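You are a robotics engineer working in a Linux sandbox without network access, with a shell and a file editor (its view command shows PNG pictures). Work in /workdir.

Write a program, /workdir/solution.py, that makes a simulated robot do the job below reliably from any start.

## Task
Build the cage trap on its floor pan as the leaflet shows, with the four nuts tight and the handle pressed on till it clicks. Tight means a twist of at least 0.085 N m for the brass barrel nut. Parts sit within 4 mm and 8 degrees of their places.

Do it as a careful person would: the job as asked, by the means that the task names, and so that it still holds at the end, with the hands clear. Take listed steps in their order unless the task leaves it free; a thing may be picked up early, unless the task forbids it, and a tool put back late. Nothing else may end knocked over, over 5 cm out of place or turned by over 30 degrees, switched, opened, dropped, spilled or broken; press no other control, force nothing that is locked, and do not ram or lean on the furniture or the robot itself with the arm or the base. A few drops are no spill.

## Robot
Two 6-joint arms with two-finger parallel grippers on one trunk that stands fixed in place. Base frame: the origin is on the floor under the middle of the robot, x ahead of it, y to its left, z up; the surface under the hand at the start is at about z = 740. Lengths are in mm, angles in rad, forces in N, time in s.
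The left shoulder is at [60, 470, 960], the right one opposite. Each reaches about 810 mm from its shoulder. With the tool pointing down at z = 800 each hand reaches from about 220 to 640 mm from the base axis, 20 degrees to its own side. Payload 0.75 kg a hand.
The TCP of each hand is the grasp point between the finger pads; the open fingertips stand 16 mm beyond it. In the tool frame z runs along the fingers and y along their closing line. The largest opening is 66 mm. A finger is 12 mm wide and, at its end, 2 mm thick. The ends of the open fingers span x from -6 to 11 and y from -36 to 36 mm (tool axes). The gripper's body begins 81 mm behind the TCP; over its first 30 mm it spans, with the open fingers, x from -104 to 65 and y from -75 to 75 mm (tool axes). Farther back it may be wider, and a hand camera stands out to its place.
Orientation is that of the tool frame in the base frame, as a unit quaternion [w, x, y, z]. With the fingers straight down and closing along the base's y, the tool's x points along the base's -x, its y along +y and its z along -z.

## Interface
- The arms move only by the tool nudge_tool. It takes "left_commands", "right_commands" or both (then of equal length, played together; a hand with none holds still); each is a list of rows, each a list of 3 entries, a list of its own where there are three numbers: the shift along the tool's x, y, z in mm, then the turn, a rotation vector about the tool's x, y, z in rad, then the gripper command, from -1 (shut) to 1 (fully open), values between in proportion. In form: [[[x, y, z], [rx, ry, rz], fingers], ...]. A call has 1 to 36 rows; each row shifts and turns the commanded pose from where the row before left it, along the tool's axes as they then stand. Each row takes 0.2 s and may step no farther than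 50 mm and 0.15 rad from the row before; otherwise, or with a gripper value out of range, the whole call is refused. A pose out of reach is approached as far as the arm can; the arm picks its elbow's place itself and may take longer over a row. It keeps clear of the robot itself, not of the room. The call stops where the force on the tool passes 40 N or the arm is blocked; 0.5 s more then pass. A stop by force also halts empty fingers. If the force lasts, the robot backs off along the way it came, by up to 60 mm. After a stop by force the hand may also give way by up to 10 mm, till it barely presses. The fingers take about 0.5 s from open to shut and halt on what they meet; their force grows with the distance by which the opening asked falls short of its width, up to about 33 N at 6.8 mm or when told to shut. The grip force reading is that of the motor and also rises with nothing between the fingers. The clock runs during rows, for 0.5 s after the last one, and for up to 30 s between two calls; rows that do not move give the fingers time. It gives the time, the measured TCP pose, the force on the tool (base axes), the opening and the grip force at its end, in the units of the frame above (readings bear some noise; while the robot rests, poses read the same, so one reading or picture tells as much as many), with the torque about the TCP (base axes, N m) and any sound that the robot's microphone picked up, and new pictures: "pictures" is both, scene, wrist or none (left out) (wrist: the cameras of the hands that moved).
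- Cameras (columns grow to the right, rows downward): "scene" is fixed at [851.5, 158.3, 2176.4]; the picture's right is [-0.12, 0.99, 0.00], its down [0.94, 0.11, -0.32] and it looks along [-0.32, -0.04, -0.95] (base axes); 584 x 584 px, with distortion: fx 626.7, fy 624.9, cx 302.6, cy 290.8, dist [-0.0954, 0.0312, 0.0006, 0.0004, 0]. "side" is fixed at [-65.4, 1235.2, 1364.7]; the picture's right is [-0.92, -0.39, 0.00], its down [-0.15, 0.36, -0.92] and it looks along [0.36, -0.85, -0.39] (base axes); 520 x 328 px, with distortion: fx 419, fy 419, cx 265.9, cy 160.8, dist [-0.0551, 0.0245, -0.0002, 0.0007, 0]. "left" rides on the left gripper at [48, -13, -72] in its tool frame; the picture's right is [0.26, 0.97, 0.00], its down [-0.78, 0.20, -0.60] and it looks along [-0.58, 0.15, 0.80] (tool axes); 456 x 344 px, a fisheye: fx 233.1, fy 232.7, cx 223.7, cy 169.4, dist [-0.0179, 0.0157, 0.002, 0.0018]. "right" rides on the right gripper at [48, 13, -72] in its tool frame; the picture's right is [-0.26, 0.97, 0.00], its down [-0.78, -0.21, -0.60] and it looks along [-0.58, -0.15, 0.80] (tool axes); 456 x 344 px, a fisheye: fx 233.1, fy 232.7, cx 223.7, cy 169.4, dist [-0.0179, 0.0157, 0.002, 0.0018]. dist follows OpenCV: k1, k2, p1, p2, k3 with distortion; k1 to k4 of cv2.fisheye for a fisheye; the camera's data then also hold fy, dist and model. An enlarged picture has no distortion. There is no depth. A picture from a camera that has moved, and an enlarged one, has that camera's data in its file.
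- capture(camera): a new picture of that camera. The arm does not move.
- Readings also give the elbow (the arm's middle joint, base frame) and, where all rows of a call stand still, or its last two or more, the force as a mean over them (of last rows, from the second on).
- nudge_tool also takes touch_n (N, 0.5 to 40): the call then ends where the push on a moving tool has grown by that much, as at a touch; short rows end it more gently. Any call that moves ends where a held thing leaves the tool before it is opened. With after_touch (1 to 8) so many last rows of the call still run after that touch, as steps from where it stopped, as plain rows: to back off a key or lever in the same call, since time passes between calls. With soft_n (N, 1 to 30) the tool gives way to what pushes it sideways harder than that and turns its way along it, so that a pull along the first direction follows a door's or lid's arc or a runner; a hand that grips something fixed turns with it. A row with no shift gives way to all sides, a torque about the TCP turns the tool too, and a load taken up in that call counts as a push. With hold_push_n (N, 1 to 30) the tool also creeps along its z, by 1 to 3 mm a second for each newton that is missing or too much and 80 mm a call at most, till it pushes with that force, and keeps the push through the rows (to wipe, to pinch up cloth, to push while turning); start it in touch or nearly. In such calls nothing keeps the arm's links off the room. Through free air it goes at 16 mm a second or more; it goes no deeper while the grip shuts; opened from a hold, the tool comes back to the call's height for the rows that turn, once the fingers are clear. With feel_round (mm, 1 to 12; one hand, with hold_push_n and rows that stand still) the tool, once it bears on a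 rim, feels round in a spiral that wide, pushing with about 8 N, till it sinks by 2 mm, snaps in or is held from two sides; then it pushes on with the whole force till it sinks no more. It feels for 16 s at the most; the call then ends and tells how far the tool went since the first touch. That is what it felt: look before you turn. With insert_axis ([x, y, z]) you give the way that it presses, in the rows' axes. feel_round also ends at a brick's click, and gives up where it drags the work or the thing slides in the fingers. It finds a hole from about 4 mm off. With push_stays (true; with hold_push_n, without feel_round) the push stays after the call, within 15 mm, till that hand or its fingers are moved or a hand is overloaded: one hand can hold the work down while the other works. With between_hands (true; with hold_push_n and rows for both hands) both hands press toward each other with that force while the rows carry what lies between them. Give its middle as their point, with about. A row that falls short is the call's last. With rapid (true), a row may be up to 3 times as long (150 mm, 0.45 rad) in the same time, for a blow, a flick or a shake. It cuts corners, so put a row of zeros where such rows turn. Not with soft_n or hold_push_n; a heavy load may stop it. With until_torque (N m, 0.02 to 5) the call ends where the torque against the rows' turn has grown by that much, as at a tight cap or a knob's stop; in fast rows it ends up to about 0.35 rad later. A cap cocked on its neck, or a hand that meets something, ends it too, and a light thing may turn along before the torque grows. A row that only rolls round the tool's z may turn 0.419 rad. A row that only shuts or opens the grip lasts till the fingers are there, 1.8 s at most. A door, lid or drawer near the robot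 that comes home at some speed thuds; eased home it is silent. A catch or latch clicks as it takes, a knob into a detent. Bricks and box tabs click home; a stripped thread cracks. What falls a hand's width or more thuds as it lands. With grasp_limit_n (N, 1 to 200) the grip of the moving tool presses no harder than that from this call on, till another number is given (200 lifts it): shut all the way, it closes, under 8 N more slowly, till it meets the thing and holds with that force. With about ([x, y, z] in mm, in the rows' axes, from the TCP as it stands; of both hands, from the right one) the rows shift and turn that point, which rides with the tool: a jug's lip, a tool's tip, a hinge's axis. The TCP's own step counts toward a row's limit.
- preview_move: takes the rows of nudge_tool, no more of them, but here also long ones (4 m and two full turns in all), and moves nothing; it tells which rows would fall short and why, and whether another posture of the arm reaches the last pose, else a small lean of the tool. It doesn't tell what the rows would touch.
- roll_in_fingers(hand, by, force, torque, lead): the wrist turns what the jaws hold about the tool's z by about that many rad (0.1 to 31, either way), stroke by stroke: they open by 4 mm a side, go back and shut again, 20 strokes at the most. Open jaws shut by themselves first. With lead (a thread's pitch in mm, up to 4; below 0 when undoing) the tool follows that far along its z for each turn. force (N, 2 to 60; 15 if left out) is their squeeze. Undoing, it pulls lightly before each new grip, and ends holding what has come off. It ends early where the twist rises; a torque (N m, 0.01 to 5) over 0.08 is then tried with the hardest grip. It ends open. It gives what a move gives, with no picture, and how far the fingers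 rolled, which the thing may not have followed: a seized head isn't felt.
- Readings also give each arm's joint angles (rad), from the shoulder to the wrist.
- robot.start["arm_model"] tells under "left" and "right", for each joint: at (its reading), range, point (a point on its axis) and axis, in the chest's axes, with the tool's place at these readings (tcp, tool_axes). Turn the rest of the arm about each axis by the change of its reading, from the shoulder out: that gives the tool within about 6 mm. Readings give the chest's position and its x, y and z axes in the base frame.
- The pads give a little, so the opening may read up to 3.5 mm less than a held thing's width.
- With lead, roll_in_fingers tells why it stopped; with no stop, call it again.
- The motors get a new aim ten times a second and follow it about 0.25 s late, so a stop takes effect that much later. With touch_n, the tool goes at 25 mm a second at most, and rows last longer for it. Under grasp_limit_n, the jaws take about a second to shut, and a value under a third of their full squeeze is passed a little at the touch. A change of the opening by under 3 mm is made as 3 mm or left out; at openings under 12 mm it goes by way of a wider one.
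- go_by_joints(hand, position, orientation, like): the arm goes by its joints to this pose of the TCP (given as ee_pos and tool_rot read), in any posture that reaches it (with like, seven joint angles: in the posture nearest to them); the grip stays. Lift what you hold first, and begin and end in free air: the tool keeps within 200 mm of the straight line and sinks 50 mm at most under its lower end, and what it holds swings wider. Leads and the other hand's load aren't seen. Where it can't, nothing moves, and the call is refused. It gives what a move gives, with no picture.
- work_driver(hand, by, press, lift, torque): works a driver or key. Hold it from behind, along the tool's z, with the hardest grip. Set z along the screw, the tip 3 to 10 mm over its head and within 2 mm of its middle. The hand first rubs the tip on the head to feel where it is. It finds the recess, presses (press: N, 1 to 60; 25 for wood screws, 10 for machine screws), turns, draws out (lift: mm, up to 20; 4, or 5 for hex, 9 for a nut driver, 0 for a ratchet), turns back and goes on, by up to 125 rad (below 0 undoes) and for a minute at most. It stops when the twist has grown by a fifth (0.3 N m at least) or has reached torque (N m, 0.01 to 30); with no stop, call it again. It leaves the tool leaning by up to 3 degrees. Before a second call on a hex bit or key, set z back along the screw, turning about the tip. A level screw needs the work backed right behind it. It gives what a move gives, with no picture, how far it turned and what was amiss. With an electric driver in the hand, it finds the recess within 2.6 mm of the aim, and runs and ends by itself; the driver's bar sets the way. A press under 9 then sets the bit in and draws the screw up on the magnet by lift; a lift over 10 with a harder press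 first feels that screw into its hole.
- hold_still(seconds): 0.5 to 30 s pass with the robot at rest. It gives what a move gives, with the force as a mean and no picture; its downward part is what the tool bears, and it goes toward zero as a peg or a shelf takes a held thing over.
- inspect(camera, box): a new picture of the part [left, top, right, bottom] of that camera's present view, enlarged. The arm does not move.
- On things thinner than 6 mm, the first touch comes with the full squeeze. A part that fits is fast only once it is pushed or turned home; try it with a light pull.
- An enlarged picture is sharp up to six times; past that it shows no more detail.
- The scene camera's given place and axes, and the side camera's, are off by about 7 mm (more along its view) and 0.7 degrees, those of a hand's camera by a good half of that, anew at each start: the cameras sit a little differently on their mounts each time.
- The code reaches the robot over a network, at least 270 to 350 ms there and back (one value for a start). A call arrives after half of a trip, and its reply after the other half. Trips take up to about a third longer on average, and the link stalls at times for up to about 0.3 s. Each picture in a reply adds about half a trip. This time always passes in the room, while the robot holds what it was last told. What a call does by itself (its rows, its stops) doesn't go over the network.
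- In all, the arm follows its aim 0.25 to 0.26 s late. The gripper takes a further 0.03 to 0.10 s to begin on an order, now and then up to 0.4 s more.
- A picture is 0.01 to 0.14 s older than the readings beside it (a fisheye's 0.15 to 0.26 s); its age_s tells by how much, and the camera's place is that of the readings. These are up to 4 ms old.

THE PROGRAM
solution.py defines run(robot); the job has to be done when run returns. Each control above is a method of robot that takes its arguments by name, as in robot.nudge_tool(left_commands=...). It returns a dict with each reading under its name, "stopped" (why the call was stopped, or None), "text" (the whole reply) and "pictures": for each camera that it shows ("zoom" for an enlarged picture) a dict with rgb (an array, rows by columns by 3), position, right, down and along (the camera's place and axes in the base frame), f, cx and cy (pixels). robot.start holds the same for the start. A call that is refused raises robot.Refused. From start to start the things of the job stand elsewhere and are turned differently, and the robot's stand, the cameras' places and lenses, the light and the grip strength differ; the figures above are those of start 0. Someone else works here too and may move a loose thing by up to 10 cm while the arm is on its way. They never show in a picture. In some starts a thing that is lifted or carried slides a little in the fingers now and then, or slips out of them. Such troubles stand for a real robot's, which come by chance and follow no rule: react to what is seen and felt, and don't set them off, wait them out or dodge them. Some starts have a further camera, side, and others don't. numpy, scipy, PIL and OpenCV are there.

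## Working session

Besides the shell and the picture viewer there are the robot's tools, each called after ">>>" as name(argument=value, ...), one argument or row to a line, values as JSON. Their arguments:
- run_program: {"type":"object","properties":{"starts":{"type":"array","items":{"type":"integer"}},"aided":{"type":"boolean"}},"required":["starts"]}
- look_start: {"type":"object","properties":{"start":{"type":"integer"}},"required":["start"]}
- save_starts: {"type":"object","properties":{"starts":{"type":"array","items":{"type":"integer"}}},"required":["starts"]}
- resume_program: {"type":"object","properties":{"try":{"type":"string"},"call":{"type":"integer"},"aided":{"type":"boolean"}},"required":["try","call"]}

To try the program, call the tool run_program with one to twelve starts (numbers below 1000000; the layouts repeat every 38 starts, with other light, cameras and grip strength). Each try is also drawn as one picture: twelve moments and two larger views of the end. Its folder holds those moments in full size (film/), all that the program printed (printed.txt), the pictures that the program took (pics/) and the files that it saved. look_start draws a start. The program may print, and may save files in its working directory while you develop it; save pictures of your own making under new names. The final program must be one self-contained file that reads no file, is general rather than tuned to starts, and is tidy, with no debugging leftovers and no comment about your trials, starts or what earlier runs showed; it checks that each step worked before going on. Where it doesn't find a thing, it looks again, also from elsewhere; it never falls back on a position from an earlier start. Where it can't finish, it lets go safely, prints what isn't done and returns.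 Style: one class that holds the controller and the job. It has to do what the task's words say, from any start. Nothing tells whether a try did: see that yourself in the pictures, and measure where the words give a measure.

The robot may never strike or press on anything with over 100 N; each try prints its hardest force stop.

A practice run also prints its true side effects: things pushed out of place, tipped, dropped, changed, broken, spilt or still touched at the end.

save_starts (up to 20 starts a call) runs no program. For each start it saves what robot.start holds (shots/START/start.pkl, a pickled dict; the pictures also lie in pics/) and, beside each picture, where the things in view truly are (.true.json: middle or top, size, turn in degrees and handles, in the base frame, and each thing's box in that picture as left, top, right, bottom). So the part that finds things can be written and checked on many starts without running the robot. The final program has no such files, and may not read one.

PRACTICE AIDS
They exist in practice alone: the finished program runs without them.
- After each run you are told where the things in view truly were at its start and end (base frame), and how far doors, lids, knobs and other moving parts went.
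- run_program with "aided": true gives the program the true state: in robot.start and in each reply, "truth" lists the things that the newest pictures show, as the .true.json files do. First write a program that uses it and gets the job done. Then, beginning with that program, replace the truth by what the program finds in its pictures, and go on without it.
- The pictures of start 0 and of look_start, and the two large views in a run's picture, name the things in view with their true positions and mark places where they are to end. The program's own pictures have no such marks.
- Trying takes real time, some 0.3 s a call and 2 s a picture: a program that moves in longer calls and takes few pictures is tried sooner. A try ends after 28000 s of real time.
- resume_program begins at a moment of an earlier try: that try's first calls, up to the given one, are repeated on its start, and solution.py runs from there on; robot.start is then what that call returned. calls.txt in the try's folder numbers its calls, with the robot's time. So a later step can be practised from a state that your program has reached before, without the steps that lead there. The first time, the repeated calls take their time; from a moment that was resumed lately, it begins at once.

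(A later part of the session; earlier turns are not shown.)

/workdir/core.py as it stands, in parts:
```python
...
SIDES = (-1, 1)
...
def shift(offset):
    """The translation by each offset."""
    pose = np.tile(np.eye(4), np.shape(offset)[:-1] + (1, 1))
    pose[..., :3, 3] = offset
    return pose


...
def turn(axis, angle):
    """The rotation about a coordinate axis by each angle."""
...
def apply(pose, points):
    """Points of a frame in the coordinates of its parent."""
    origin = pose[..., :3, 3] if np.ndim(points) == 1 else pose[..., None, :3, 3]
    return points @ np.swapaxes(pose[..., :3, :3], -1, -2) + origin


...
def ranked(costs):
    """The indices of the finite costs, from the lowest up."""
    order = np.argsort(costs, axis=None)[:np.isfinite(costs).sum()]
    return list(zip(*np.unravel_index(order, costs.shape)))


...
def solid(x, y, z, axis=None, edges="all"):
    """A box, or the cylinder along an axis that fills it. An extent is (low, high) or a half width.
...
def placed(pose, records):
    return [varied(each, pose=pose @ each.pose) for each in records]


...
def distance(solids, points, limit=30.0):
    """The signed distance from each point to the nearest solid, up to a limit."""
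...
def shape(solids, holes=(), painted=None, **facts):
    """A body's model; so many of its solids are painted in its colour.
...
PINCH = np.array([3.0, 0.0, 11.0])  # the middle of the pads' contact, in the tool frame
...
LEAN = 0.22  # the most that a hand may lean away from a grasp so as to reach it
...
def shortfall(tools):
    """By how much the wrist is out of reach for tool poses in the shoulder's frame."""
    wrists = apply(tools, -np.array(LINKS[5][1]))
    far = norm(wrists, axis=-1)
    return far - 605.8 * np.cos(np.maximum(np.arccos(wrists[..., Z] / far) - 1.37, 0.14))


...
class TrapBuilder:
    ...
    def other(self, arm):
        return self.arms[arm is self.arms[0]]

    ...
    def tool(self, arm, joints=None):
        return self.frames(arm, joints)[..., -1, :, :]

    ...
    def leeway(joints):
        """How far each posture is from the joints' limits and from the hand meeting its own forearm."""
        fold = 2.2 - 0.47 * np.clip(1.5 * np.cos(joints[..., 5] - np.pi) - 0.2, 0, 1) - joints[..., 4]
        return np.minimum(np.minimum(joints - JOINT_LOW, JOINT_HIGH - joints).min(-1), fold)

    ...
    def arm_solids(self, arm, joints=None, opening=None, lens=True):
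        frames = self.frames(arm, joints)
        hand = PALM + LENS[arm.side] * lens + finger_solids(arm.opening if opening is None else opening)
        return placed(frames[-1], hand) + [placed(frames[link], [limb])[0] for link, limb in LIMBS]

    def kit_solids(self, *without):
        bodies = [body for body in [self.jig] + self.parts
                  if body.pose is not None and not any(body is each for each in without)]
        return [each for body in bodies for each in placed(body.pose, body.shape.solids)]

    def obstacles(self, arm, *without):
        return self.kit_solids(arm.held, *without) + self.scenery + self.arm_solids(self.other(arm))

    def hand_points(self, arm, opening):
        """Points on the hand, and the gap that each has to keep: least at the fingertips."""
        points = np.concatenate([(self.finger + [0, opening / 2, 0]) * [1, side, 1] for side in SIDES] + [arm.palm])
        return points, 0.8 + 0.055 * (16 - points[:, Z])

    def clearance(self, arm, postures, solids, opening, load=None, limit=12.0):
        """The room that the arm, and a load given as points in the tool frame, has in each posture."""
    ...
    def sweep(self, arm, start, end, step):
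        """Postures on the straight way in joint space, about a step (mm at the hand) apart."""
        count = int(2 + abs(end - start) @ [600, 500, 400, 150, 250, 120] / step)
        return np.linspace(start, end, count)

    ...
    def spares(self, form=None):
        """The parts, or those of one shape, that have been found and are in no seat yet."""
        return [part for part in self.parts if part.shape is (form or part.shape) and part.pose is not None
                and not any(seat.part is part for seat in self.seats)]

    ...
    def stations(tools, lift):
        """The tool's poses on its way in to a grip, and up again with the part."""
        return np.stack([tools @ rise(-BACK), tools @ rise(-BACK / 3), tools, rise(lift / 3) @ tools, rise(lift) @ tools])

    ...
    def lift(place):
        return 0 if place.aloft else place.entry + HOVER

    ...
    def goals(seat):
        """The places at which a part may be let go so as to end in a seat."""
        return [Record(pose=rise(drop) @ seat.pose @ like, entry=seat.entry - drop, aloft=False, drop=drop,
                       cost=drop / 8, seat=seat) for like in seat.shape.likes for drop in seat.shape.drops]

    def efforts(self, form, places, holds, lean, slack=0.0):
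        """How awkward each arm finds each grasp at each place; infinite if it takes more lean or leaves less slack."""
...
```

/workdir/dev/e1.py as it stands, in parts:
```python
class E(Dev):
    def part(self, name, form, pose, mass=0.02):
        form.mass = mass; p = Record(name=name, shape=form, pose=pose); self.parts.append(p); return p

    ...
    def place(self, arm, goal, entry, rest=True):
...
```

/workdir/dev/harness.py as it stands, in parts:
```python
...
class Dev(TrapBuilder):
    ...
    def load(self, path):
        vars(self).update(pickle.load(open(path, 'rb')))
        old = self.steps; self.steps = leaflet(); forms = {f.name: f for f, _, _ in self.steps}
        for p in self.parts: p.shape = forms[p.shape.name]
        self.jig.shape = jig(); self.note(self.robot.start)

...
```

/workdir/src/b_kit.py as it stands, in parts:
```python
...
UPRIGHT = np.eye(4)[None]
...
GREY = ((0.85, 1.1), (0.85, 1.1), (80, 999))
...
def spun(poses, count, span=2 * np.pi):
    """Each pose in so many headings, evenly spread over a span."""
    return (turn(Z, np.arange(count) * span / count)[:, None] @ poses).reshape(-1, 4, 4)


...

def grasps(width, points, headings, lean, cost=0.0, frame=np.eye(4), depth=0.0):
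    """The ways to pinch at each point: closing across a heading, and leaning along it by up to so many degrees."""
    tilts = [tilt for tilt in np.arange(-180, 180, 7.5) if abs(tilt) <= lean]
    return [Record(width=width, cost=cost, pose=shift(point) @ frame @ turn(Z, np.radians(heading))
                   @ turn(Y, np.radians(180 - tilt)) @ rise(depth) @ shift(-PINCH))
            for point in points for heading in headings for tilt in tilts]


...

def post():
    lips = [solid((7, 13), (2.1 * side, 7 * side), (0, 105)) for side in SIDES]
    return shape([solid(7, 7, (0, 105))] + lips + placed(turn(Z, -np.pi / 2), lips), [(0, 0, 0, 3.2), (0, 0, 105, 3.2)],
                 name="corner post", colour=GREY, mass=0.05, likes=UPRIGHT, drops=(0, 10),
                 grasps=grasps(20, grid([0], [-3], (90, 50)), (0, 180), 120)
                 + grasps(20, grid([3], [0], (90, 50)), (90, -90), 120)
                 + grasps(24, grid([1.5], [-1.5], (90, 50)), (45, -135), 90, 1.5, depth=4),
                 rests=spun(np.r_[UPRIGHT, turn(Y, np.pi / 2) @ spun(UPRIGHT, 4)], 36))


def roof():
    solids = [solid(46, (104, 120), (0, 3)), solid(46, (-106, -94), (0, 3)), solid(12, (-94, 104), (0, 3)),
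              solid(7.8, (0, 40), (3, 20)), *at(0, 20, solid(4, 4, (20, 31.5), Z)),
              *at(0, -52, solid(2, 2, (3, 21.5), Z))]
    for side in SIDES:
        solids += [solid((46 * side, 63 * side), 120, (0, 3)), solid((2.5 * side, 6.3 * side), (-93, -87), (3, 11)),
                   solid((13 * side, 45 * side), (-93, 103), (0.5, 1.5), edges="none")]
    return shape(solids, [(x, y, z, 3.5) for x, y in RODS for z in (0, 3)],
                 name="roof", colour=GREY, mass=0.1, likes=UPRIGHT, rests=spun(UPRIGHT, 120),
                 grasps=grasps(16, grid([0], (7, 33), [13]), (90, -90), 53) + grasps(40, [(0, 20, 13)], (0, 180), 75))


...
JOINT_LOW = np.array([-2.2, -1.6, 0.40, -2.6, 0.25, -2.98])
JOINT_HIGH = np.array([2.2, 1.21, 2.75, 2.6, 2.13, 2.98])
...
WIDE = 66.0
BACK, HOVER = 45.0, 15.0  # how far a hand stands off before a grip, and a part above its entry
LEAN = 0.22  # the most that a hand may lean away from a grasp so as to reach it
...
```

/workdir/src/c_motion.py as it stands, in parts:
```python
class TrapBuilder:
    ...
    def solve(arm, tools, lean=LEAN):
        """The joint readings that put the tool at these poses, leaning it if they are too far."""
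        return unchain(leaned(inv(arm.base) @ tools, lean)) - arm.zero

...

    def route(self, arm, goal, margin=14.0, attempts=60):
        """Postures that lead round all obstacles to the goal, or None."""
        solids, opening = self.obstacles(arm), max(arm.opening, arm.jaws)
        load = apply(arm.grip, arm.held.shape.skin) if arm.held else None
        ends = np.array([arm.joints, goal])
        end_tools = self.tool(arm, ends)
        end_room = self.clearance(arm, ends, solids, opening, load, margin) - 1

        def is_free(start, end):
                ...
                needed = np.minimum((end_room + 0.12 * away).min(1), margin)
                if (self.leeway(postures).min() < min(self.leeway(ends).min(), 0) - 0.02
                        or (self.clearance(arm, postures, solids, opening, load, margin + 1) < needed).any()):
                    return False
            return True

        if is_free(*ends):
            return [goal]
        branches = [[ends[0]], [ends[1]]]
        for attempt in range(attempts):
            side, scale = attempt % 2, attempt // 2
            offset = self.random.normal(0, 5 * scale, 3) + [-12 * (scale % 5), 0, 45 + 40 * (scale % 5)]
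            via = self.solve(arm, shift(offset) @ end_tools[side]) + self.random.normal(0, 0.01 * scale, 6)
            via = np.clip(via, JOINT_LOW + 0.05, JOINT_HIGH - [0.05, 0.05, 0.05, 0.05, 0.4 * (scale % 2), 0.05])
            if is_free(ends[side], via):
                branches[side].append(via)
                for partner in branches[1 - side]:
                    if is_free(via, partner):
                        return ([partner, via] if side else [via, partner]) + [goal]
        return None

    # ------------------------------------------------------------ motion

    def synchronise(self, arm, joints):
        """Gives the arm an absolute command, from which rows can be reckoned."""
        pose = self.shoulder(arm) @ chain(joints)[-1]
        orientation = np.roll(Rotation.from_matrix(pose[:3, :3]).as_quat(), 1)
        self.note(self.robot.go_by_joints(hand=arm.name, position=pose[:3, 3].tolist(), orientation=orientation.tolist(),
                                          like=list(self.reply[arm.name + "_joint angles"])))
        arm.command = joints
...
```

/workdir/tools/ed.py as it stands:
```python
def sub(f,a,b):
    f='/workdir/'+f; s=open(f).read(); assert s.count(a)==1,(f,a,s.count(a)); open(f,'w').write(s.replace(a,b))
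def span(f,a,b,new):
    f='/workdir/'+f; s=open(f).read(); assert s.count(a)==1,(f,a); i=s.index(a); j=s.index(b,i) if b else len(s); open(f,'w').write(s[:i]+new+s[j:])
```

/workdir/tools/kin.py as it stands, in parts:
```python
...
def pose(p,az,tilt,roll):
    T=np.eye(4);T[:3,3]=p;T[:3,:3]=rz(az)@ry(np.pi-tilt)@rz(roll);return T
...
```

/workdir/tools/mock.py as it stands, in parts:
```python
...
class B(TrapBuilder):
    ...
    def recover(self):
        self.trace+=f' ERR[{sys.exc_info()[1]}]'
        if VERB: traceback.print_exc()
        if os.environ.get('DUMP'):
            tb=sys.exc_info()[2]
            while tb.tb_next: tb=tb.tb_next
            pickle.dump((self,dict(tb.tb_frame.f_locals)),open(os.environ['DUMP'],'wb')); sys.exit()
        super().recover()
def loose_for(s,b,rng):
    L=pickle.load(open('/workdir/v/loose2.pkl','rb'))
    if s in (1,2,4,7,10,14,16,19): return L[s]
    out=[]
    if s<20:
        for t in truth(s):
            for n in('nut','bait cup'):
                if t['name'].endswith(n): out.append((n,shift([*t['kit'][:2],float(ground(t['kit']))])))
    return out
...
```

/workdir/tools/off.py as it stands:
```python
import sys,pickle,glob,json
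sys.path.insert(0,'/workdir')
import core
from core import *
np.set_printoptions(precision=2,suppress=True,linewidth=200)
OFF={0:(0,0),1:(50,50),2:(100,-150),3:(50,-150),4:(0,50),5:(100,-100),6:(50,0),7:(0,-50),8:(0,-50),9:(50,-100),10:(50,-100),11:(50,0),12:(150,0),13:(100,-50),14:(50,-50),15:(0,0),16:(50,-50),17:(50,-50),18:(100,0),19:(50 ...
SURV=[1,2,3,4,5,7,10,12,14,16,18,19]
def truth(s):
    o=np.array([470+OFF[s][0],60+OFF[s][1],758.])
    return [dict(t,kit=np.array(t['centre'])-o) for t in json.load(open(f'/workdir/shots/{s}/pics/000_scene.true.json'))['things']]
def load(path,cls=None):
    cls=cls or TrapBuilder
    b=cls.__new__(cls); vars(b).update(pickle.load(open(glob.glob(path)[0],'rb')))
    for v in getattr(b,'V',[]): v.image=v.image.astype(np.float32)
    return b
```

```bash
cd /workdir/tools && OMP_NUM_THREADS=1 DUMP=/tmp/d.pkl python3 mock.py 0 2>&1 | tail -3; cat > /tmp/t.py <<'EOF'
import sys; sys.path.insert(0,'/workdir/tools')
from mock import *
b,L=pickle.load(open('/tmp/d.pkl','rb'))
arm=L['arm']; goal=L['goal']; print(arm.name,arm.joints,goal,b.other(arm).joints)
print(b.tool(arm),b.tool(b.other(arm)))
S=b.obstacles(arm); q=b.sweep(arm,arm.joints,goal,40)
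print(b.clearance(arm,q,S,66,limit=30)); print(b.leeway(q))
print(b.clearance(arm,q,b.scenery,66,limit=30))
print(b.clearance(arm,q,b.arm_solids(b.other(arm)),66,limit=30))
print(b.tool(arm,q)[:,:3,3].T)
EOF
python3 /tmp/t.py
```

```text
Trying again, since the right arm has no free way.
right [ 0.91  0.58  1.35 -0.06  1.22  2.08] [-0.   -0.31  2.01 -0.06  1.46 -1.52] [ 0.43 -0.26  2.01  0.06  1.42  1.95]
[[  -0.38    0.93   -0.   -122.65]
 [   0.93    0.38   -0.   -137.47]
 [  -0.     -0.     -1.    103.02]
 [   0.      0.      0.      1.  ]] [[  -0.07    1.     -0.   -160.05]
 [   1.      0.07   -0.    529.96]
 [  -0.     -0.     -1.    260.  ]
 [   0.      0.      0.      1.  ]]
[17.05 18.05 21.55 24.55 30.   30.   30.   30.   30.   30.   30.   30.   30.   30.   30.   30.   30.   30.   30.   30.   30.   30.   30.   30.   30.   30.   30.   30.   30.   30.   30.   30.   30.
 30.   30.   30.   30.   30.   30.   30.   30.   30.   30.   30.   30.  ]
[0.63 0.65 0.67 0.69 0.71 0.73 0.75 0.77 0.79 0.81 0.83 0.85 0.84 0.84 0.83 0.83 0.82 0.82 0.81 0.8  0.8  0.79 0.79 0.78 0.78 0.77 0.77 0.76 0.76 0.75 0.74 0.74 0.73 0.73 0.72 0.72 0.71 0.71 0.7
 0.7  0.69 0.69 0.68 0.67 0.67]
[30. 30. 30. 30. 30. 30. 30. 30. 30. 30. 30. 30. 30. 30. 30. 30. 30. 30. 30. 30. 30. 30. 30. 30. 30. 30. 30. 30. 30. 30. 30. 30. 30. 30. 30. 30. 30. 30. 30. 30. 30. 30. 30. 30. 30.]
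[30. 30. 30. 30. 30. 30. 30. 30. 30. 30. 30. 30. 30. 30. 30. 30. 30. 30. 30. 30. 30. 30. 30. 30. 30. 30. 30. 30. 30. 30. 30. 30. 30. 30. 30. 30. 30. 30. 30. 30. 30. 30. 30. 30. 30.]
[[-122.65 -116.94 -111.56 -106.5  -101.77  -97.36  -93.29  -89.54  -86.13  -83.06  -80.32  -77.91  -75.83  -74.09  -72.68  -71.6   -70.84  -70.41  -70.3   -70.5   -71.01  -71.84  -72.96  -74.38
   -76.1   -78.09  -80.37  -82.92  -85.74  -88.81  -92.13  -95.69  -99.49 -103.52 -107.76 -112.2  -116.85 -121.68 -126.7  -131.88 -137.22 -142.72 -148.35 -154.12 -160.  ]
 [-137.47 -146.83 -156.32 -165.94 -175.67 -185.51 -195.44 -205.44 -215.52 -225.65 -235.82 -246.02 -256.24 -266.46 -276.68 -286.88 -297.05 -307.19 -317.27 -327.28 -337.23 -347.09 -356.85 -366.51
  -376.05 -385.47 -394.75 -403.89 -412.88 -421.7  -430.36 -438.83 -447.13 -455.23 -463.13 -470.82 -478.31 -485.58 -492.62 -499.44 -506.03 -512.39 -518.5  -524.37 -530.  ]
 [ 103.02  108.89  114.68  120.37  125.98  131.49  136.9   142.22  147.44  152.57  157.59  162.5   167.32  172.02  176.62  181.11  185.5   189.77  193.92  197.97  201.9   205.72  209.41  213.
   216.46  219.8   223.03  226.13  229.11  231.98  234.71  237.33  239.82  242.19  244.43  246.55  248.55  250.42  252.16  253.78  255.28  256.64  257.89  259.01  260.  ]]
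```

```bash
cd /workdir && cat > /tmp/e.py <<'EOF'
import sys; sys.path.insert(0,'/workdir/tools')
from ed import *
span('src/c_motion.py',"        branches = [[ends[0]], [ends[1]]]","    # ------------------------------------------------------------ motion",'''        trees = [[[ends[0]]], [[ends[1]]]]
        for attempt in range(attempts):
            side, scale = attempt % 2, attempt // 2
            branch = trees[side][self.random.integers(len(trees[side])) * (scale > 5)]
            offset = self.random.normal(0, 5 * (scale % 20), 3) + [-12 * (scale % 5), 0, 45 + 40 * (scale % 5)]
            via = self.solve(arm, shift(offset) @ self.tool(arm, branch[-1])) + self.random.normal(0, 0.015 * (scale % 20), 6)
            via = np.clip(via, JOINT_LOW + 0.05, JOINT_HIGH - [0.05, 0.05, 0.05, 0.05, 0.4 * (scale % 2), 0.05])
            if is_free(branch[-1], via):
                trees[side].append(branch + [via])
                for partner in sorted(trees[1 - side], key=lambda other: len(other) + norm(other[-1] - via))[:5]:
                    if is_free(via, partner[-1]):
                        return (branch + [via] + partner[::-1])[::1 - 2 * side][1:]
        return None

''')
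sub('src/c_motion.py',"margin=14.0, attempts=60):","margin=14.0, attempts=120):")
sub('src/b_kit.py','''def grasps(width, points, headings, lean, cost=0.0, frame=np.eye(4), depth=0.0):''','''def grasps(width, points, headings, lean, cost=0.0, frame=np.eye(4), depth=0.0, least=0):''')
sub('src/b_kit.py',"if abs(tilt) <= lean]","if least <= abs(tilt) <= lean]")
span('src/b_kit.py',"def post():","def roof():",'''def post():
    lips = [solid((7, 13), (2.1 * side, 7 * side), (0, 105)) for side in SIDES]
    holds = [hold for z, least in ((90, 0), (50, 37)) for hold in
             grasps(20, [(0, -3, z)], (0, 180), 120, least=least) + grasps(20, [(3, 0, z)], (90, -90), 120, least=least)
             + grasps(24, [(1.5, -1.5, z)], (45, -135), 90, 1.5, depth=4, least=least)]
    return shape([solid(7, 7, (0, 105))] + lips + placed(turn(Z, -np.pi / 2), lips), [(0, 0, 0, 3.2), (0, 0, 105, 3.2)],
                 name="corner post", colour=GREY, mass=0.05, likes=UPRIGHT, drops=(0, 10), grasps=holds,
                 rests=spun(np.r_[UPRIGHT, turn(Y, np.pi / 2) @ spun(UPRIGHT, 4)], 36))


''')
sub('src/b_kit.py',"BACK, HOVER = 45.0, 15.0","BACK, HOVER = 50.0, 15.0")
EOF
python3 /tmp/e.py && python3 tools/build.py && cd tools && export OMP_NUM_THREADS=1 && (python3 mock.py 0 1 2 3 4 5 6 7 8 9 > /tmp/m1.txt 2>&1 & python3 mock.py 10 11 12 13 14 15 16 17 18 19 > /tmp/m2.txt 2>&1; wait); grep -hv "^Trying" /tmp/m1.txt /tmp/m2.txt | cut -c1-700
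```

```text
0 (0, 0) OK sim 849 calls 378 pics 143 cpu 11 plan 7 route 2  |trea L |cup L |guar L |post Ldown[handle] Rdown L,  R,  Rdown L,  R |pane L,  L |pane L |roof R |nut L (l5.2/0),  R (r2.0/30),  R (l5.2/0),  R (r5.2/0) |hand L6.0 |leve R |shut L
1 (50, 50) FAILED sim 884 calls 389 pics 150 cpu 19 plan 12 route 1  |trea L |cup L |guar L |post Ldown[lever] Rdown L,  Rdown L,  L,  R |pane L,  L |pane L |roof Rair L |nut Rdown L (l5.2/0),  R (l1.3/45),  Rdown L (l5.2/0),  ERR[there is no way to bring the nut to its place] ERR[there is no way to bring the nut to its place] ERR[there is no way to bring the nut to its place] ERR[there is no way to bring the nut to its place] ERR[there is no way to bring the nut to its place] ERR[there is no way to bring the nut to its place] ERR[there is no way to bring the nut to its place] FAIL[the nut does not get to its place] |hand Rair L6.0 |leve L |shut L
2 (100, -150) OK sim 873 calls 379 pics 145 cpu 11 plan 6 route 3  |trea R |cup R |guar Lair R |post Rdown L,  R,  R,  R |pane Lair R16,  L8 |pane L8 |roof R |nut R (l0.9/45),  R (r2.1/30),  R (l2.1/38),  R (r5.2/0) |hand Rair L6.0 |leve R |shut Lair R
3 (50, -150) OK sim 857 calls 367 pics 139 cpu 12 plan 7 route 3  |trea R |cup R |guar L |post Rdown L,  R,  R,  R |pane Lair R,  L |pane L |roof R |nut L (l1.9/45),  R (r3.0/8),  R (l2.7/8),  R (r5.2/0) |hand R6.0 |leve R |shut Lair R
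4 (0, 50) FAILED sim 726 calls 320 pics 120 cpu 16 plan 6 route 2  |trea L |cup L |guar L |post L,  R,  L,  R |pane L,  L |pane L |roof Rair L |nut L (l5.2/0),  R (r2.0/45),  Rdown L (l5.2/0),  ERR[there is no way to bring the nut to its place] ERR[there is no way to bring the nut to its place] ERR[there is no way to bring the nut to its place] ERR[there is no way to bring the nut to its place] ERR[there is no way to bring the nut to its place] ERR[there is no way to bring the nut to its place] ERR[there is no way to bring the nut to its place] FAIL[the nut does not get to its place] |hand R6.0 |leve ERR[there is no way to bring the lever to its place] ERR[there is no way to bring the lever 
5 (100, -100) FAILED sim 848 calls 361 pics 135 cpu 17 plan 7 route 3  |trea L3 |cup ERR[there is no way to bring the bait cup to its place] ERR[there is no way to bring the bait cup to its place] ERR[there is no way to bring the bait cup to its place] ERR[there is no way to bring the bait cup to its place] ERR[there is no way to bring the bait cup to its place] ERR[there is no way to bring the bait cup to its place] ERR[there is no way to bring the bait cup to its place] FAIL[the bait cup does not get to its place] |guar L |post Rdown[handle] Rdown L,  R,  R,  R |pane Lair R25,  L |pane L |roof R |nut Rdown L (l1.4/45),  R (r2.1/38),  R (l2.5/23),  ERR[there is no way to bring the nut to it
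6 (50, 0) OK sim 842 calls 375 pics 141 cpu 12 plan 7 route 2  |trea L |cup L |guar L |post Rdown L,  R,  Rdown L,  R |pane L,  L |pane L |roof Rair L |nut L (l2.4/15),  R (r1.6/38),  R (l5.2/0),  R (r2.7/8) |hand L6.0 |leve R |shut L
7 (0, -50) OK sim 844 calls 363 pics 136 cpu 10 plan 5 route 2  |trea L |cup R |guar L |post Rdown L,  R,  R,  R |pane L,  L |pane L |roof R |nut R (l5.2/0),  R (r2.1/8),  R (l5.2/0),  R (r5.2/0) |hand R6.0 |leve R |shut Lair R
8 (0, -50) OK sim 831 calls 368 pics 141 cpu 11 plan 7 route 2  |trea L |cup L |guar L |post Rdown[lever] Rdown L,  R,  R,  R |pane L,  L |pane L |roof R |nut L (l3.0/8),  R (r3.0/8),  R (l5.2/0),  R (r5.6/0) |hand R6.0 |leve R |shut Lair R
9 (50, -100) FAILED sim 867 calls 370 pics 137 cpu 16 plan 9 route 2  |trea L3 |cup R |guar L |post Rdown L,  R,  R,  R |pane Lair R,  L |pane L |roof R |nut R (l2.0/45),  R (r2.4/15),  R (l5.6/0),  R (r5.2/0) |hand Rdown R6.0 |leve ERR[there is no way to bring the lever to its place] ERR[there is no way to bring the lever to its place] ERR[there is no way to bring the lever to its place] ERR[there is no way to bring the lever to its place] ERR[there is no way to bring the lever to its place] ERR[there is no way to bring the lever to its place] ERR[there is no way to bring the lever to its place] FAIL[the lever does not get to its place] |shut Lair R
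10 (50, -100) FAILED sim 827 calls 352 pics 127 cpu 14 plan 7 route 3  |trea R |cup R |guar L |post Rdown L,  R,  R,  R |pane Lair R,  L |pane L |roof R |nut R (l2.0/45),  R (r2.2/15),  R (l5.2/0),  R (r5.2/0) |hand ERR[there is no way to bring the handle to its place] ERR[there is no way to bring the handle to its place] ERR[there is no way to bring the handle to its place] ERR[there is no way to bring the handle to its place] ERR[there is no way to bring the handle to its place] ERR[there is no way to bring the handle to its place] ERR[there is no way to bring the handle to its place] FAIL[the handle does not get to its place] |leve ERR[there is no way to bring the lever to its place] ERR[
11 (50, 0) OK sim 870 calls 388 pics 146 cpu 13 plan 8 route 2  |trea L3 |cup L |guar L |post Rdown[nut] Rdown L,  R,  Rdown L,  R |pane L,  L |pane L |roof Rair ERR[the left arm has no free way] Rair L |nut L (l2.1/8),  R (r1.7/38),  R (l5.2/0),  R (r3.0/8) |hand L6.0 |leve R |shut L
12 (150, 0) FAILED sim 1168 calls 539 pics 268 cpu 21 plan 15 route 2  |trea L3 |cup L3 |guar L |post Rdown[handle] Rdown L,  Rdown R,  Rdown L,  R |pane Ldown Ldown Ldown Ldown Ldown Ldown Ldown Ldown Ldown Ldown Ldown Ldown Ldown Ldown Ldown Ldown Ldown FAIL[the long panel does not get to its place],  ERR[there is no way to bring the long panel to its place] ERR[there is no way to bring the long panel to its place] ERR[there is no way to bring the long panel to its place] ERR[there is no way to bring the long panel to its place] ERR[there is no way to bring the long panel to its place] ERR[there is no way to bring the long panel to its place] ERR[there is no way to bring the long panel to 
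13 (100, -50) OK sim 982 calls 427 pics 166 cpu 20 plan 15 route 2  |trea L3 |cup Rdown L |guar L |post Rdown Rdown[nut] Rdown[handle] L,  R,  Rdown L,  R |pane L16,  L |pane L |roof R |nut Rdown L (l1.8/30),  R (r1.6/38),  R (l5.2/0),  R (r2.7/8) |hand Rdown L6.0 |leve R |shut Lair R
14 (50, -50) FAILED sim 845 calls 368 pics 137 cpu 16 plan 9 route 2  |trea L3 |cup R |guar L |post Rdown L,  R,  R,  R |pane L8,  L |pane L |roof R |nut Rdown L (l2.0/23),  R (r2.0/23),  R (l5.2/0),  R (r5.2/0) |hand Rair L6.0 |leve ERR[there is no way to bring the lever to its place] ERR[there is no way to bring the lever to its place] ERR[there is no way to bring the lever to its place] ERR[there is no way to bring the lever to its place] ERR[there is no way to bring the lever to its place] ERR[there is no way to bring the lever to its place] ERR[there is no way to bring the lever to its place] FAIL[the lever does not get to its place] |shut Lair R
15 (0, 0) OK sim 797 calls 352 pics 133 cpu 10 plan 6 route 2  |trea L |cup L |guar L |post Rdown L,  R,  R,  R |pane L,  L |pane L |roof R |nut L (l5.2/0),  R (r2.0/23),  R (l5.2/0),  R (r5.2/0) |hand R6.0 |leve R |shut L
16 (50, -50) FAILED sim 875 calls 377 pics 141 cpu 16 plan 10 route 3  |trea L3 |cup R |guar L |post Rdown L,  R,  R,  R |pane L8,  L |pane L |roof R |nut Rdown L (l2.1/30),  R (r2.1/30),  R (l5.2/0),  R (r5.2/0) |hand ERR[there is no way to bring the handle to its place] ERR[there is no way to bring the handle to its place] ERR[there is no way to bring the handle to its place] ERR[there is no way to bring the handle to its place] ERR[there is no way to bring the handle to its place] ERR[there is no way to bring the handle to its place] ERR[there is no way to bring the handle to its place] FAIL[the handle does not get to its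 place] |leve Ldown R |shut Lair R
17 (50, -50) OK sim 836 calls 367 pics 141 cpu 12 plan 7 route 2  |trea L |cup L3 |guar L |post Rdown[handle] Rdown L,  R,  R,  R |pane L8,  L |pane L |roof R |nut L (l2.0/23),  R (r1.6/23),  R (l5.2/0),  R (r5.2/0) |hand R6.0 |leve R |shut Lair R
18 (100, 0) FAILED sim 907 calls 406 pics 157 cpu 21 plan 14 route 2  |trea L3 |cup L3 |guar L |post Rdown[nut] Rdown L,  Rdown R10,  Rdown L,  R |pane L16,  L |pane L |roof Rair L |nut L (l1.6/23),  R (r1.2/45),  Rdown L (l5.2/0),  R (r2.0/23) |hand Rdown L6.0 |leve ERR[there is no way to bring the lever to its place] ERR[there is no way to bring the lever to its place] ERR[there is no way to bring the lever to its place] ERR[there is no way to bring the lever to its place] ERR[there is no way to bring the lever to its place] ERR[there is no way to bring the lever to its place] ERR[there is no way to bring the lever to its place] FAIL[the lever does not get to its place] |shut Lair R
19 (50, -150) FAILED sim 848 calls 364 pics 135 cpu 12 plan 6 route 2  |trea R |cup R |guar L |post Rdown L,  R,  R,  R |pane Lair R,  L |pane L |roof R |nut R (l1.6/45),  R (r5.2/0),  R (l2.5/30),  ERR[there is no way to bring the nut to its place] ERR[there is no way to bring the nut to its place] ERR[there is no way to bring the nut to its place] ERR[there is no way to bring the nut to its place] ERR[there is no way to bring the nut to its place] ERR[there is no way to bring the nut to its place] ERR[there is no way to bring the nut to its place] FAIL[the nut does not get to its place] |hand R6.0 |leve Rdown R |shut Lair R
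```

```bash
cd /workdir && cat > /tmp/e.py <<'EOF'
import sys; sys.path.insert(0,'/workdir/tools')
from ed import *
sub('tools/mock.py',"        self.trace+=f' ERR[{sys.exc_info()[1]}]'\n","""        e=f' ERR[{sys.exc_info()[1]}]'.replace('there is no way to bring the ','no way ').replace(' to its place','')
        if 'no way' in e and not self.trace.rstrip('+').endswith(e) and os.environ.get('WHY'): why(self,next(s for s in self.seats if not s.done))
        self.trace+='+' if self.trace.rstrip('+').endswith(e) else e
""")
sub('tools/mock.py',"def loose_for",'''def room(b,arm,form,place,hold,play,solids):
    solids=solids+placed(place.pose,form.solids*(not form.hollow))
    q=b.solve(arm,b.stations(place.pose@hold.pose,b.lift(place))); pts,g=b.hand_points(arm,hold.width+play); out=[]
    for i,qq in enumerate(q):
        P=apply(b.tool(arm,qq),pts); d=distance(solids,P)-g; k=d.argmin(); out.append((round(float(d[k]),1),i,pts[k],P[k]))
    return round(float(min(b.clearance(arm,q,solids,hold.width+play,limit=1).min(),100*b.leeway(q).min())),1),min(out,key=lambda o:o[0]),round(float(b.leeway(q).min()),2)
def why(b,seat):
    form=seat.shape; part=b.spares(form)[0]; solids=b.kit_solids(part)+b.scenery
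    print('WHY',form.name,part.pose[:3,3],'z',part.pose[:3,2],'y',part.pose[:3,1])
    for pl,lean in((part,LEAN),(b.goals(seat)[len(form.drops)-1],form.lean)):
        e=b.efforts(form,[pl],form.grasps,lean); rs=[(room(b,b.arms[a],form,pl,form.grasps[g],7,solids),int(a),(pl.pose@form.grasps[g].pose)[:3,2],apply(form.grasps[g].pose,PINCH)) for a,_,g in ranked(e)]
        print('   reachable',len(rs),'min shortfall',[shortfall(inv(a.base)@pl.pose@np.array([g.pose for g in form.grasps])).min().round() for a in b.arms])
        for r in sorted(rs,key=lambda r:-r[0][0])[:2]: print('     ',r)
def loose_for''')
EOF
python3 /tmp/e.py && cd tools && export OMP_NUM_THREADS=1 WHY=1 && (python3 mock.py 1 4 5 9 10 > /tmp/m1.txt 2>&1 & python3 mock.py 12 14 16 18 19 > /tmp/m2.txt 2>&1; wait); grep -hv "^Trying" /tmp/m1.txt /tmp/m2.txt | sed 's/array//g; s/np.float64//g; s/  */ /g' | cut -c1-170
```

```text
WHY nut [-206.92 -149.67 -18.09] z [-0. 0. 1.] y [ 0. 1. -0.]
 reachable 263 min shortfall [(-142.0), (-208.0)]
 ((-1.0, (-0.8, 2, ([-2.5, 12.5, 16. ]), ([-199.66, -137.16, -9.68])), 0.48), 1, ([ 0.5 , -0. , -0.87]), ([ 0., 0., 10.]))
 ((-1.0, (-0.8, 2, ([-2.5, 12.5, 16. ]), ([-199.66, -137.16, -9.68])), 0.26), 0, ([ 0.5 , -0. , -0.87]), ([ 0., 0., 10.]))
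 reachable 96 min shortfall [(-138.0), (-135.0)]
 ((1.0, (2.7, 2, ([ 4.83, -10.5 , 16. ]), ([ -60.98, -115.44, 120.98])), 0.43), 0, ([ 0.19, -0.33, -0.92]), ([ 0., 0., 10.]))
 ((1.0, (2.7, 2, ([ 4.83, -10.5 , 16. ]), ([ -42.8 , -115.06, 120.98])), 0.42), 1, ([ 0.19, 0.33, -0.92]), ([ 0., 0., 10.]))
1 (50, 50) FAILED sim 884 calls 389 pics 150 cpu 21 plan 12 route 2 |trea L |cup L |guar L |post Ldown[lever] Rdown L, Rdown L, L, R |pane L, L |pane L |roof Rair L |nut 
WHY nut [-207.22 -66. -18.52] z [-0. 0. 1.] y [-0. 1. -0.]
 reachable 276 min shortfall [(-222.0), (-166.0)]
 ((-1.3, (-0.7, 2, ([10.53, 16.74, 7. ]), ([-200.27, -82.72, -3.57])), 0.51), 0, ([ 0.13, -0. , -0.99]), ([ 0., 0., 10.]))
 ((-1.3, (-1.9, 2, ([ -5.76, -16.74, 7. ]), ([-199.05, -82.72, -3.4 ])), 0.51), 0, ([ 0.13, -0. , -0.99]), ([ 0., 0., 10.]))
 reachable 152 min shortfall [(-172.0), (-176.0)]
 ((1.0, (2.7, 2, ([ 4.83, 10.5 , 16. ]), ([ -61.33, -105.16, 121. ])), 0.48), 1, ([ 0.13, 0.22, -0.97]), ([ 0., 0., 10.]))
 ((1.0, (2.7, 2, ([ 4.83, -10.5 , 16. ]), ([ -60.98, -115.44, 120.98])), 0.55), 0, ([ 0.19, -0.33, -0.92]), ([ 0., 0., 10.]))
WHY lever [-211.65 -165.79 -11.49] z [-1. 0.05 -0. ] y [-0.05 -0.99 0.09]
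 reachable 52 min shortfall [(-140.0), (-235.0)]
 ((-15.1, (-15.1, 2, ([ 64., -4., -80.]), ([-304.05, -158.59, 60.47])), 0.53), 1, ([ 0.26, -0.1 , -0.96]), ([ 0., 0., 10.]))
 ((-16.1, (-16.4, 2, ([ 64., -28., -80.]), ([-305.3 , -182.47, 62.58])), 0.32), 0, ([ 0.26, -0.1 , -0.96]), ([ 0., 0., 10.]))
 reachable 176 min shortfall [(-192.0), (-123.0)]
 ((1.0, (1.1, 2, ([ 9.4 , -10.93, 12. ]), ([ 1.1 , -63.99, 116.93])), 0.33), 0, ([ 0.43, 0.25, -0.87]), ([ 0., 0., 10.]))
 ((1.0, (1.1, 2, ([ 9.4 , -10.93, 12. ]), ([ 1.1 , -63.99, 116.93])), 0.27), 1, ([ 0.43, 0.25, -0.87]), ([ 0., 0., 10.]))
4 (0, 50) FAILED sim 726 calls 320 pics 120 cpu 18 plan 6 route 2 |trea L |cup L |guar L |post L, R, L, R |pane L, L |pane L |roof Rair L |nut L (l5.2/0), R (r2.0/45), Rd
WHY bait cup [101. -35. 0.] z [0. 0. 1.] y [0. 1. 0.]
 reachable 47 min shortfall [(62.0), (-21.0)]
 ((-4.0, (-2.8, 1, ([ 21. , 59.11, -79. ]), ([ 48.24, -114.31, 110.29])), 0.04), 1, ([ 0.61, -0. , -0.79]), ([ -0., -16., 19.]))
 ((-4.7, (-3.9, 0, ([ 21. , -59.11, -110. ]), ([ -45.62, -110.11, 108.82])), 0.03), 1, ([ 0.79, -0. , -0.61]), ([ -0., -16., 19.]))
 reachable 123 min shortfall [(-85.0), (-31.0)]
 ((1.0, (2.9, 2, ([-13.38, 36.62, -14. ]), ([17.08, 38.35, 31.09])), 0.09), 1, ([ 0.35, 0.61, -0.71]), ([ 0., 0., 19.]))
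 ((1.0, (5.9, 2, ([ 10.53, -26.74, 7. ]), ([19.08, 61.57, 22.5 ])), 0.08), 1, ([ 0.35, 0.61, -0.71]), ([ 0., 0., 19.]))
WHY nut [-212.77 -83.56 -11. ] z [-1. -0.01 0. ] y [-0.01 1. 0. ]
 reachable 28 min shortfall [(-56.0), (-245.0)]
 ((-0.8, (-1.1, 2, ([ 8.5, -10.5, 16. ]), ([-224. , -94.15, -18.31])), 0.35), 1, ([ 0.61, 0.01, -0.79]), ([ 0., 0., 10.]))
 ((-0.8, (-1.2, 2, ([ 8.5, -10.5, 16. ]), ([-223.03, -94.15, -18.42])), 0.46), 1, ([ 0.71, 0.01, -0.71]), ([ 0., 0., 10.]))
 reachable 109 min shortfall [(2.0), (-207.0)]
 ((1.0, (2.8, 2, ([ 4.83, 10.5 , 16. ]), ([ -58.26, -101.49, 121.1 ])), 0.51), 1, ([ 0.11, 0.07, -0.99]), ([ 0., 0., 10.]))
 ((1.0, (2.8, 2, ([ 4.83, 10.5 , 16. ]), ([ -61.68, -105.76, 121.1 ])), 0.5), 1, ([ 0.07, 0.11, -0.99]), ([ 0., 0., 10.]))
5 (100, -100) FAILED sim 848 calls 361 pics 135 cpu 19 plan 8 route 3 |trea L3 |cup ERR[no way bait cup]++++++ FAIL[the bait cup does not get to its place] |guar L |post 
WHY lever [102.52 92.98 0. ] z [0. 0. 1.] y [ 0.19 -0.98 0. ]
 reachable 47 min shortfall [(-39.0), (16.0)]
 ((-7.1, (-7.9, 2, ([-24.15, -38.3 , -44. ]), ([ 55.16, 110.35, 64.31])), 0.04), 0, ([ 0.15, -0.78, -0.61]), ([ 0. , 0. , 12.5]))
 ((-8.7, (-9.2, 2, ([ 6.33, -59.11, -110. ]), ([ 9.36, 101.42, 109.43])), 0.04), 0, ([ 0.25, -0.29, -0.92]), ([ 0. , 0. , 12.5]))
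 reachable 133 min shortfall [(-60.0), (-197.0)]
 ((1.0, (1.1, 2, ([ 9.4 , -10.93, 12. ]), ([ 1.1 , -63.99, 116.93])), 0.43), 1, ([ 0.43, 0.25, -0.87]), ([ 0., 0., 10.]))
 ((1.0, (2.8, 2, ([ 4.83, 10.5 , 16. ]), ([ -9.33, -47.16, 118.2 ])), 0.49), 1, ([ 0.13, 0.22, -0.97]), ([ 0. , 0. , 12.5]))
9 (50, -100) FAILED sim 867 calls 370 pics 137 cpu 18 plan 9 route 2 |trea L3 |cup R |guar L |post Rdown L, R, R, R |pane Lair R, L |pane L |roof R |nut R (l2.0/45), R (r
WHY handle [137.83 18.95 3.06] z [ 0.04 -1. -0.01] y [ 0.95 0.04 -0.32]
 reachable 10 min shortfall [(82.0), (-20.0)]
 ((-15.0, (-15.4, 3, ([ 64., -4., -94.]), ([ -5.02, -24.18, -8.58])), 0.04), 1, ([ 0.95, 0.04, -0.32]), ([ 0. , -28. , 22.5]))
 ((-16.0, (-13.5, 2, ([ 64., 28., -66.]), ([14.16, 14.28, -9.86])), 0.04), 1, ([ 0.9 , 0.04, -0.44]), ([ 0. , -28. , 22.5]))
 reachable 195 min shortfall [(-135.0), (-163.0)]
 ((1.0, (2.9, 2, ([ 4.83, -12.5 , 16. ]), ([-12.5 , 24.5 , 153.15])), 0.38), 1, ([-0. , 0.61, -0.79]), ([ 0., 0., 22.]))
 ((1.0, (2.9, 2, ([-2.5, 12.5, 16. ]), ([-12.5 , 27.41, 155.38])), 0.34), 1, ([ 0. , 0.61, -0.79]), ([ 0., 0., 22.]))
WHY lever [-221.01 -26.93 -12.77] z [-0.99 -0.12 0.04] y [-0.11 0.99 0.11]
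 reachable 55 min shortfall [(-135.0), (-241.0)]
 ((-1.8, (-2.5, 2, ([ 8.5, -12.5, 16. ]), ([-233.87, -40.27, -19.74])), 0.33), 1, ([ 0.21, 0.13, -0.97]), ([ 0., 0., 10.]))
 ((-1.8, (-2.5, 2, ([ 8.5, -12.5, 16. ]), ([-233.87, -40.29, -19.71])), 0.04), 0, ([ 0.21, 0.13, -0.97]), ([ 0., 0., 10.]))
 reachable 124 min shortfall [(-61.0), (-190.0)]
 ((1.0, (1.1, 2, ([ 9.4 , -10.93, 12. ]), ([ 1.1 , -63.99, 116.93])), 0.47), 1, ([ 0.43, 0.25, -0.87]), ([ 0., 0., 10.]))
 ((1.0, (2.8, 2, ([ 4.83, -10.5 , 16. ]), ([ 9.2 , -57.06, 118.18])), 0.54), 1, ([ 0.19, 0.33, -0.92]), ([ 0. , 0. , 12.5]))
10 (50, -100) FAILED sim 827 calls 352 pics 127 cpu 18 plan 7 route 3 |trea R |cup R |guar L |post Rdown L, R, R, R |pane Lair R, L |pane L |roof R |nut R (l2.0/45), R (r
WHY long panel [ 85. 300. 0.] z [0. 0. 1.] y [-1. 0. 0.]
 reachable 14 min shortfall [(46.0), (265.0)]
 ((-1.5, (-1.3, 2, ([-13.38, -8.24, -14. ]), ([ 87.6 , 290.58, 98.64])), -0.01), 0, ([-0. , -0.71, -0.71]), ([-39.59, 0. , 92. ]))
 ((-1.5, (-1.3, 2, ([ 15.26, 8.24, -14. ]), ([ 87.58, 288.66, 98.18])), 0.0), 0, ([-0. , -0.79, -0.61]), ([-39.59, 0. , 92. ]))
 reachable 236 min shortfall [(-71.0), (-21.0)]
 ((1.0, (3.0, 1, ([ 9.4 , -5.43, 12. ]), ([-46.57, 6.55, 141.6 ])), 0.23), 0, ([-0. , -0.71, -0.71]), ([ 0., 0., 84.]))
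 ((1.0, (2.9, 1, ([ 9.4 , -5.43, 12. ]), ([-46.57, 8.53, 140.62])), 0.27), 0, ([-0. , -0.79, -0.61]), ([ 0., 0., 84.]))
12 (150, 0) FAILED sim 1168 calls 539 pics 268 cpu 22 plan 15 route 2 |trea L3 |cup L3 |guar L |post Rdown[handle] Rdown L, Rdown R, Rdown L, R |pane Ldown Ldown Ldown Ld
WHY lever [122.17 79.49 0.07] z [ 0. -0. 1.] y [ 0.72 -0.69 -0. ]
 reachable 50 min shortfall [(-52.0), (48.0)]
 ((-7.9, (-8.7, 1, ([ 21. , 59.11, -94.5 ]), ([ 47.39, 107.66, 123.37])), 0.05), 0, ([ 0.14, -0.48, -0.87]), ([ 0. , 0. , 12.5]))
 ((-8.0, (-8.4, 1, ([ -8.33, -59.11, -79. ]), ([ 47.65, 105.45, 105.64])), 0.05), 0, ([ 0.14, -0.48, -0.87]), ([ 0. , 0. , 12.5]))
 reachable 123 min shortfall [(-104.0), (-167.0)]
 ((1.0, (1.1, 2, ([ 9.4 , -10.93, 12. ]), ([ 1.1 , -63.99, 116.93])), 0.5), 1, ([ 0.43, 0.25, -0.87]), ([ 0., 0., 10.]))
 ((1.0, (2.8, 2, ([ 4.83, -10.5 , 16. ]), ([ 9.2 , -57.06, 118.18])), 0.45), 1, ([ 0.19, 0.33, -0.92]), ([ 0. , 0. , 12.5]))
14 (50, -50) FAILED sim 845 calls 368 pics 137 cpu 17 plan 9 route 2 |trea L3 |cup R |guar L |post Rdown L, R, R, R |pane L8, L |pane L |roof R |nut Rdown L (l2.0/23), R 
WHY handle [ 127.56 -112.03 -8.79] z [ 1. -0.03 0. ] y [ 0.03 1. -0. ]
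 reachable 0 min shortfall [(156.0), (57.0)]
 reachable 194 min shortfall [(-160.0), (-130.0)]
 ((1.0, (2.9, 2, ([ 4.83, -12.5 , 16. ]), ([ 12.5 , 15.5 , 153.15])), 0.38), 0, ([-0. , -0.61, -0.79]), ([ 0., 0., 22.]))
 ((1.0, (2.9, 2, ([ -2.5, -12.5, 16. ]), ([-12.5 , 12.59, 155.38])), 0.37), 0, ([ 0. , -0.61, -0.79]), ([ 0., 0., 22.]))
16 (50, -50) FAILED sim 875 calls 377 pics 141 cpu 17 plan 10 route 3 |trea L3 |cup R |guar L |post Rdown L, R, R, R |pane L8, L |pane L |roof R |nut Rdown L (l2.1/30), R
WHY lever [93.76 75.57 0. ] z [0. 0. 1.] y [-0.69 -0.73 0. ]
 reachable 55 min shortfall [(-42.0), (105.0)]
 ((-8.7, (-9.0, 2, ([ -8.33, -8.44, -110. ]), ([ 51.19, 104.34, 120.46])), 0.05), 0, ([ 0.36, -0.34, -0.87]), ([ 0., 0., 10.]))
 ((-9.0, (-9.2, 2, ([ -8.33, 8.44, -79. ]), ([ 48.19, 107.18, 82.28])), 0.08), 0, ([ 0.36, -0.34, -0.87]), ([ 0., 0., 10.]))
 reachable 86 min shortfall [(-97.0), (-82.0)]
 ((1.0, (2.8, 2, ([-2.5, 10.5, 16. ]), ([ 8.92, -57.56, 116.08])), 0.34), 1, ([ 0.35, 0.61, -0.71]), ([ 0. , 0. , 12.5]))
 ((1.0, (2.9, 2, ([-2.5, 10.5, 16. ]), ([ 8.43, -58.39, 116.19])), 0.27), 1, ([ 0.3 , 0.53, -0.79]), ([ 0. , 0. , 12.5]))
18 (100, 0) FAILED sim 907 calls 406 pics 157 cpu 24 plan 15 route 3 |trea L3 |cup L3 |guar L |post Rdown[nut] Rdown L, Rdown R10, Rdown L, R |pane L16, L |pane L |roof R
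WHY nut [-217.55 -325.21 -12.35] z [0.97 0.25 0.07] y [-0.25 0.97 0.01]
 reachable 11 min shortfall [(233.0), (-321.0)]
 ((-9.6, (-10.1, 2, ([ -7.94, -12.12, 1. ]), ([-190.67, -330.79, -9.49])), 0.57), 1, ([-0.54, -0.13, -0.83]), ([ 0., 0., 10.]))
 ((-10.9, (-11.8, 2, ([ 17.29, -30.85, -23. ]), ([-185.95, -280.02, -8.9 ])), 0.35), 1, ([-0.45, -0.52, -0.73]), ([ 0., 0., 10.]))
 reachable 139 min shortfall [(24.0), (-276.0)]
 ((1.0, (2.9, 2, ([ 1.17, -10.5 , 16. ]), ([ -62.5 , -111.83, 121.3 ])), 0.52), 1, ([-0., -0., -1.]), ([ 0., 0., 10.]))
 ((1.0, (2.9, 2, ([ 4.83, -10.5 , 16. ]), ([ -62.01, -113.66, 121.3 ])), 0.66), 1, ([ 0., -0., -1.]), ([ 0., 0., 10.]))
19 (50, -150) FAILED sim 848 calls 364 pics 135 cpu 14 plan 7 route 3 |trea R |cup R |guar L |post Rdown L, R, R, R |pane Lair R, L |pane L |roof R |nut R (l1.6/45), R (r
```

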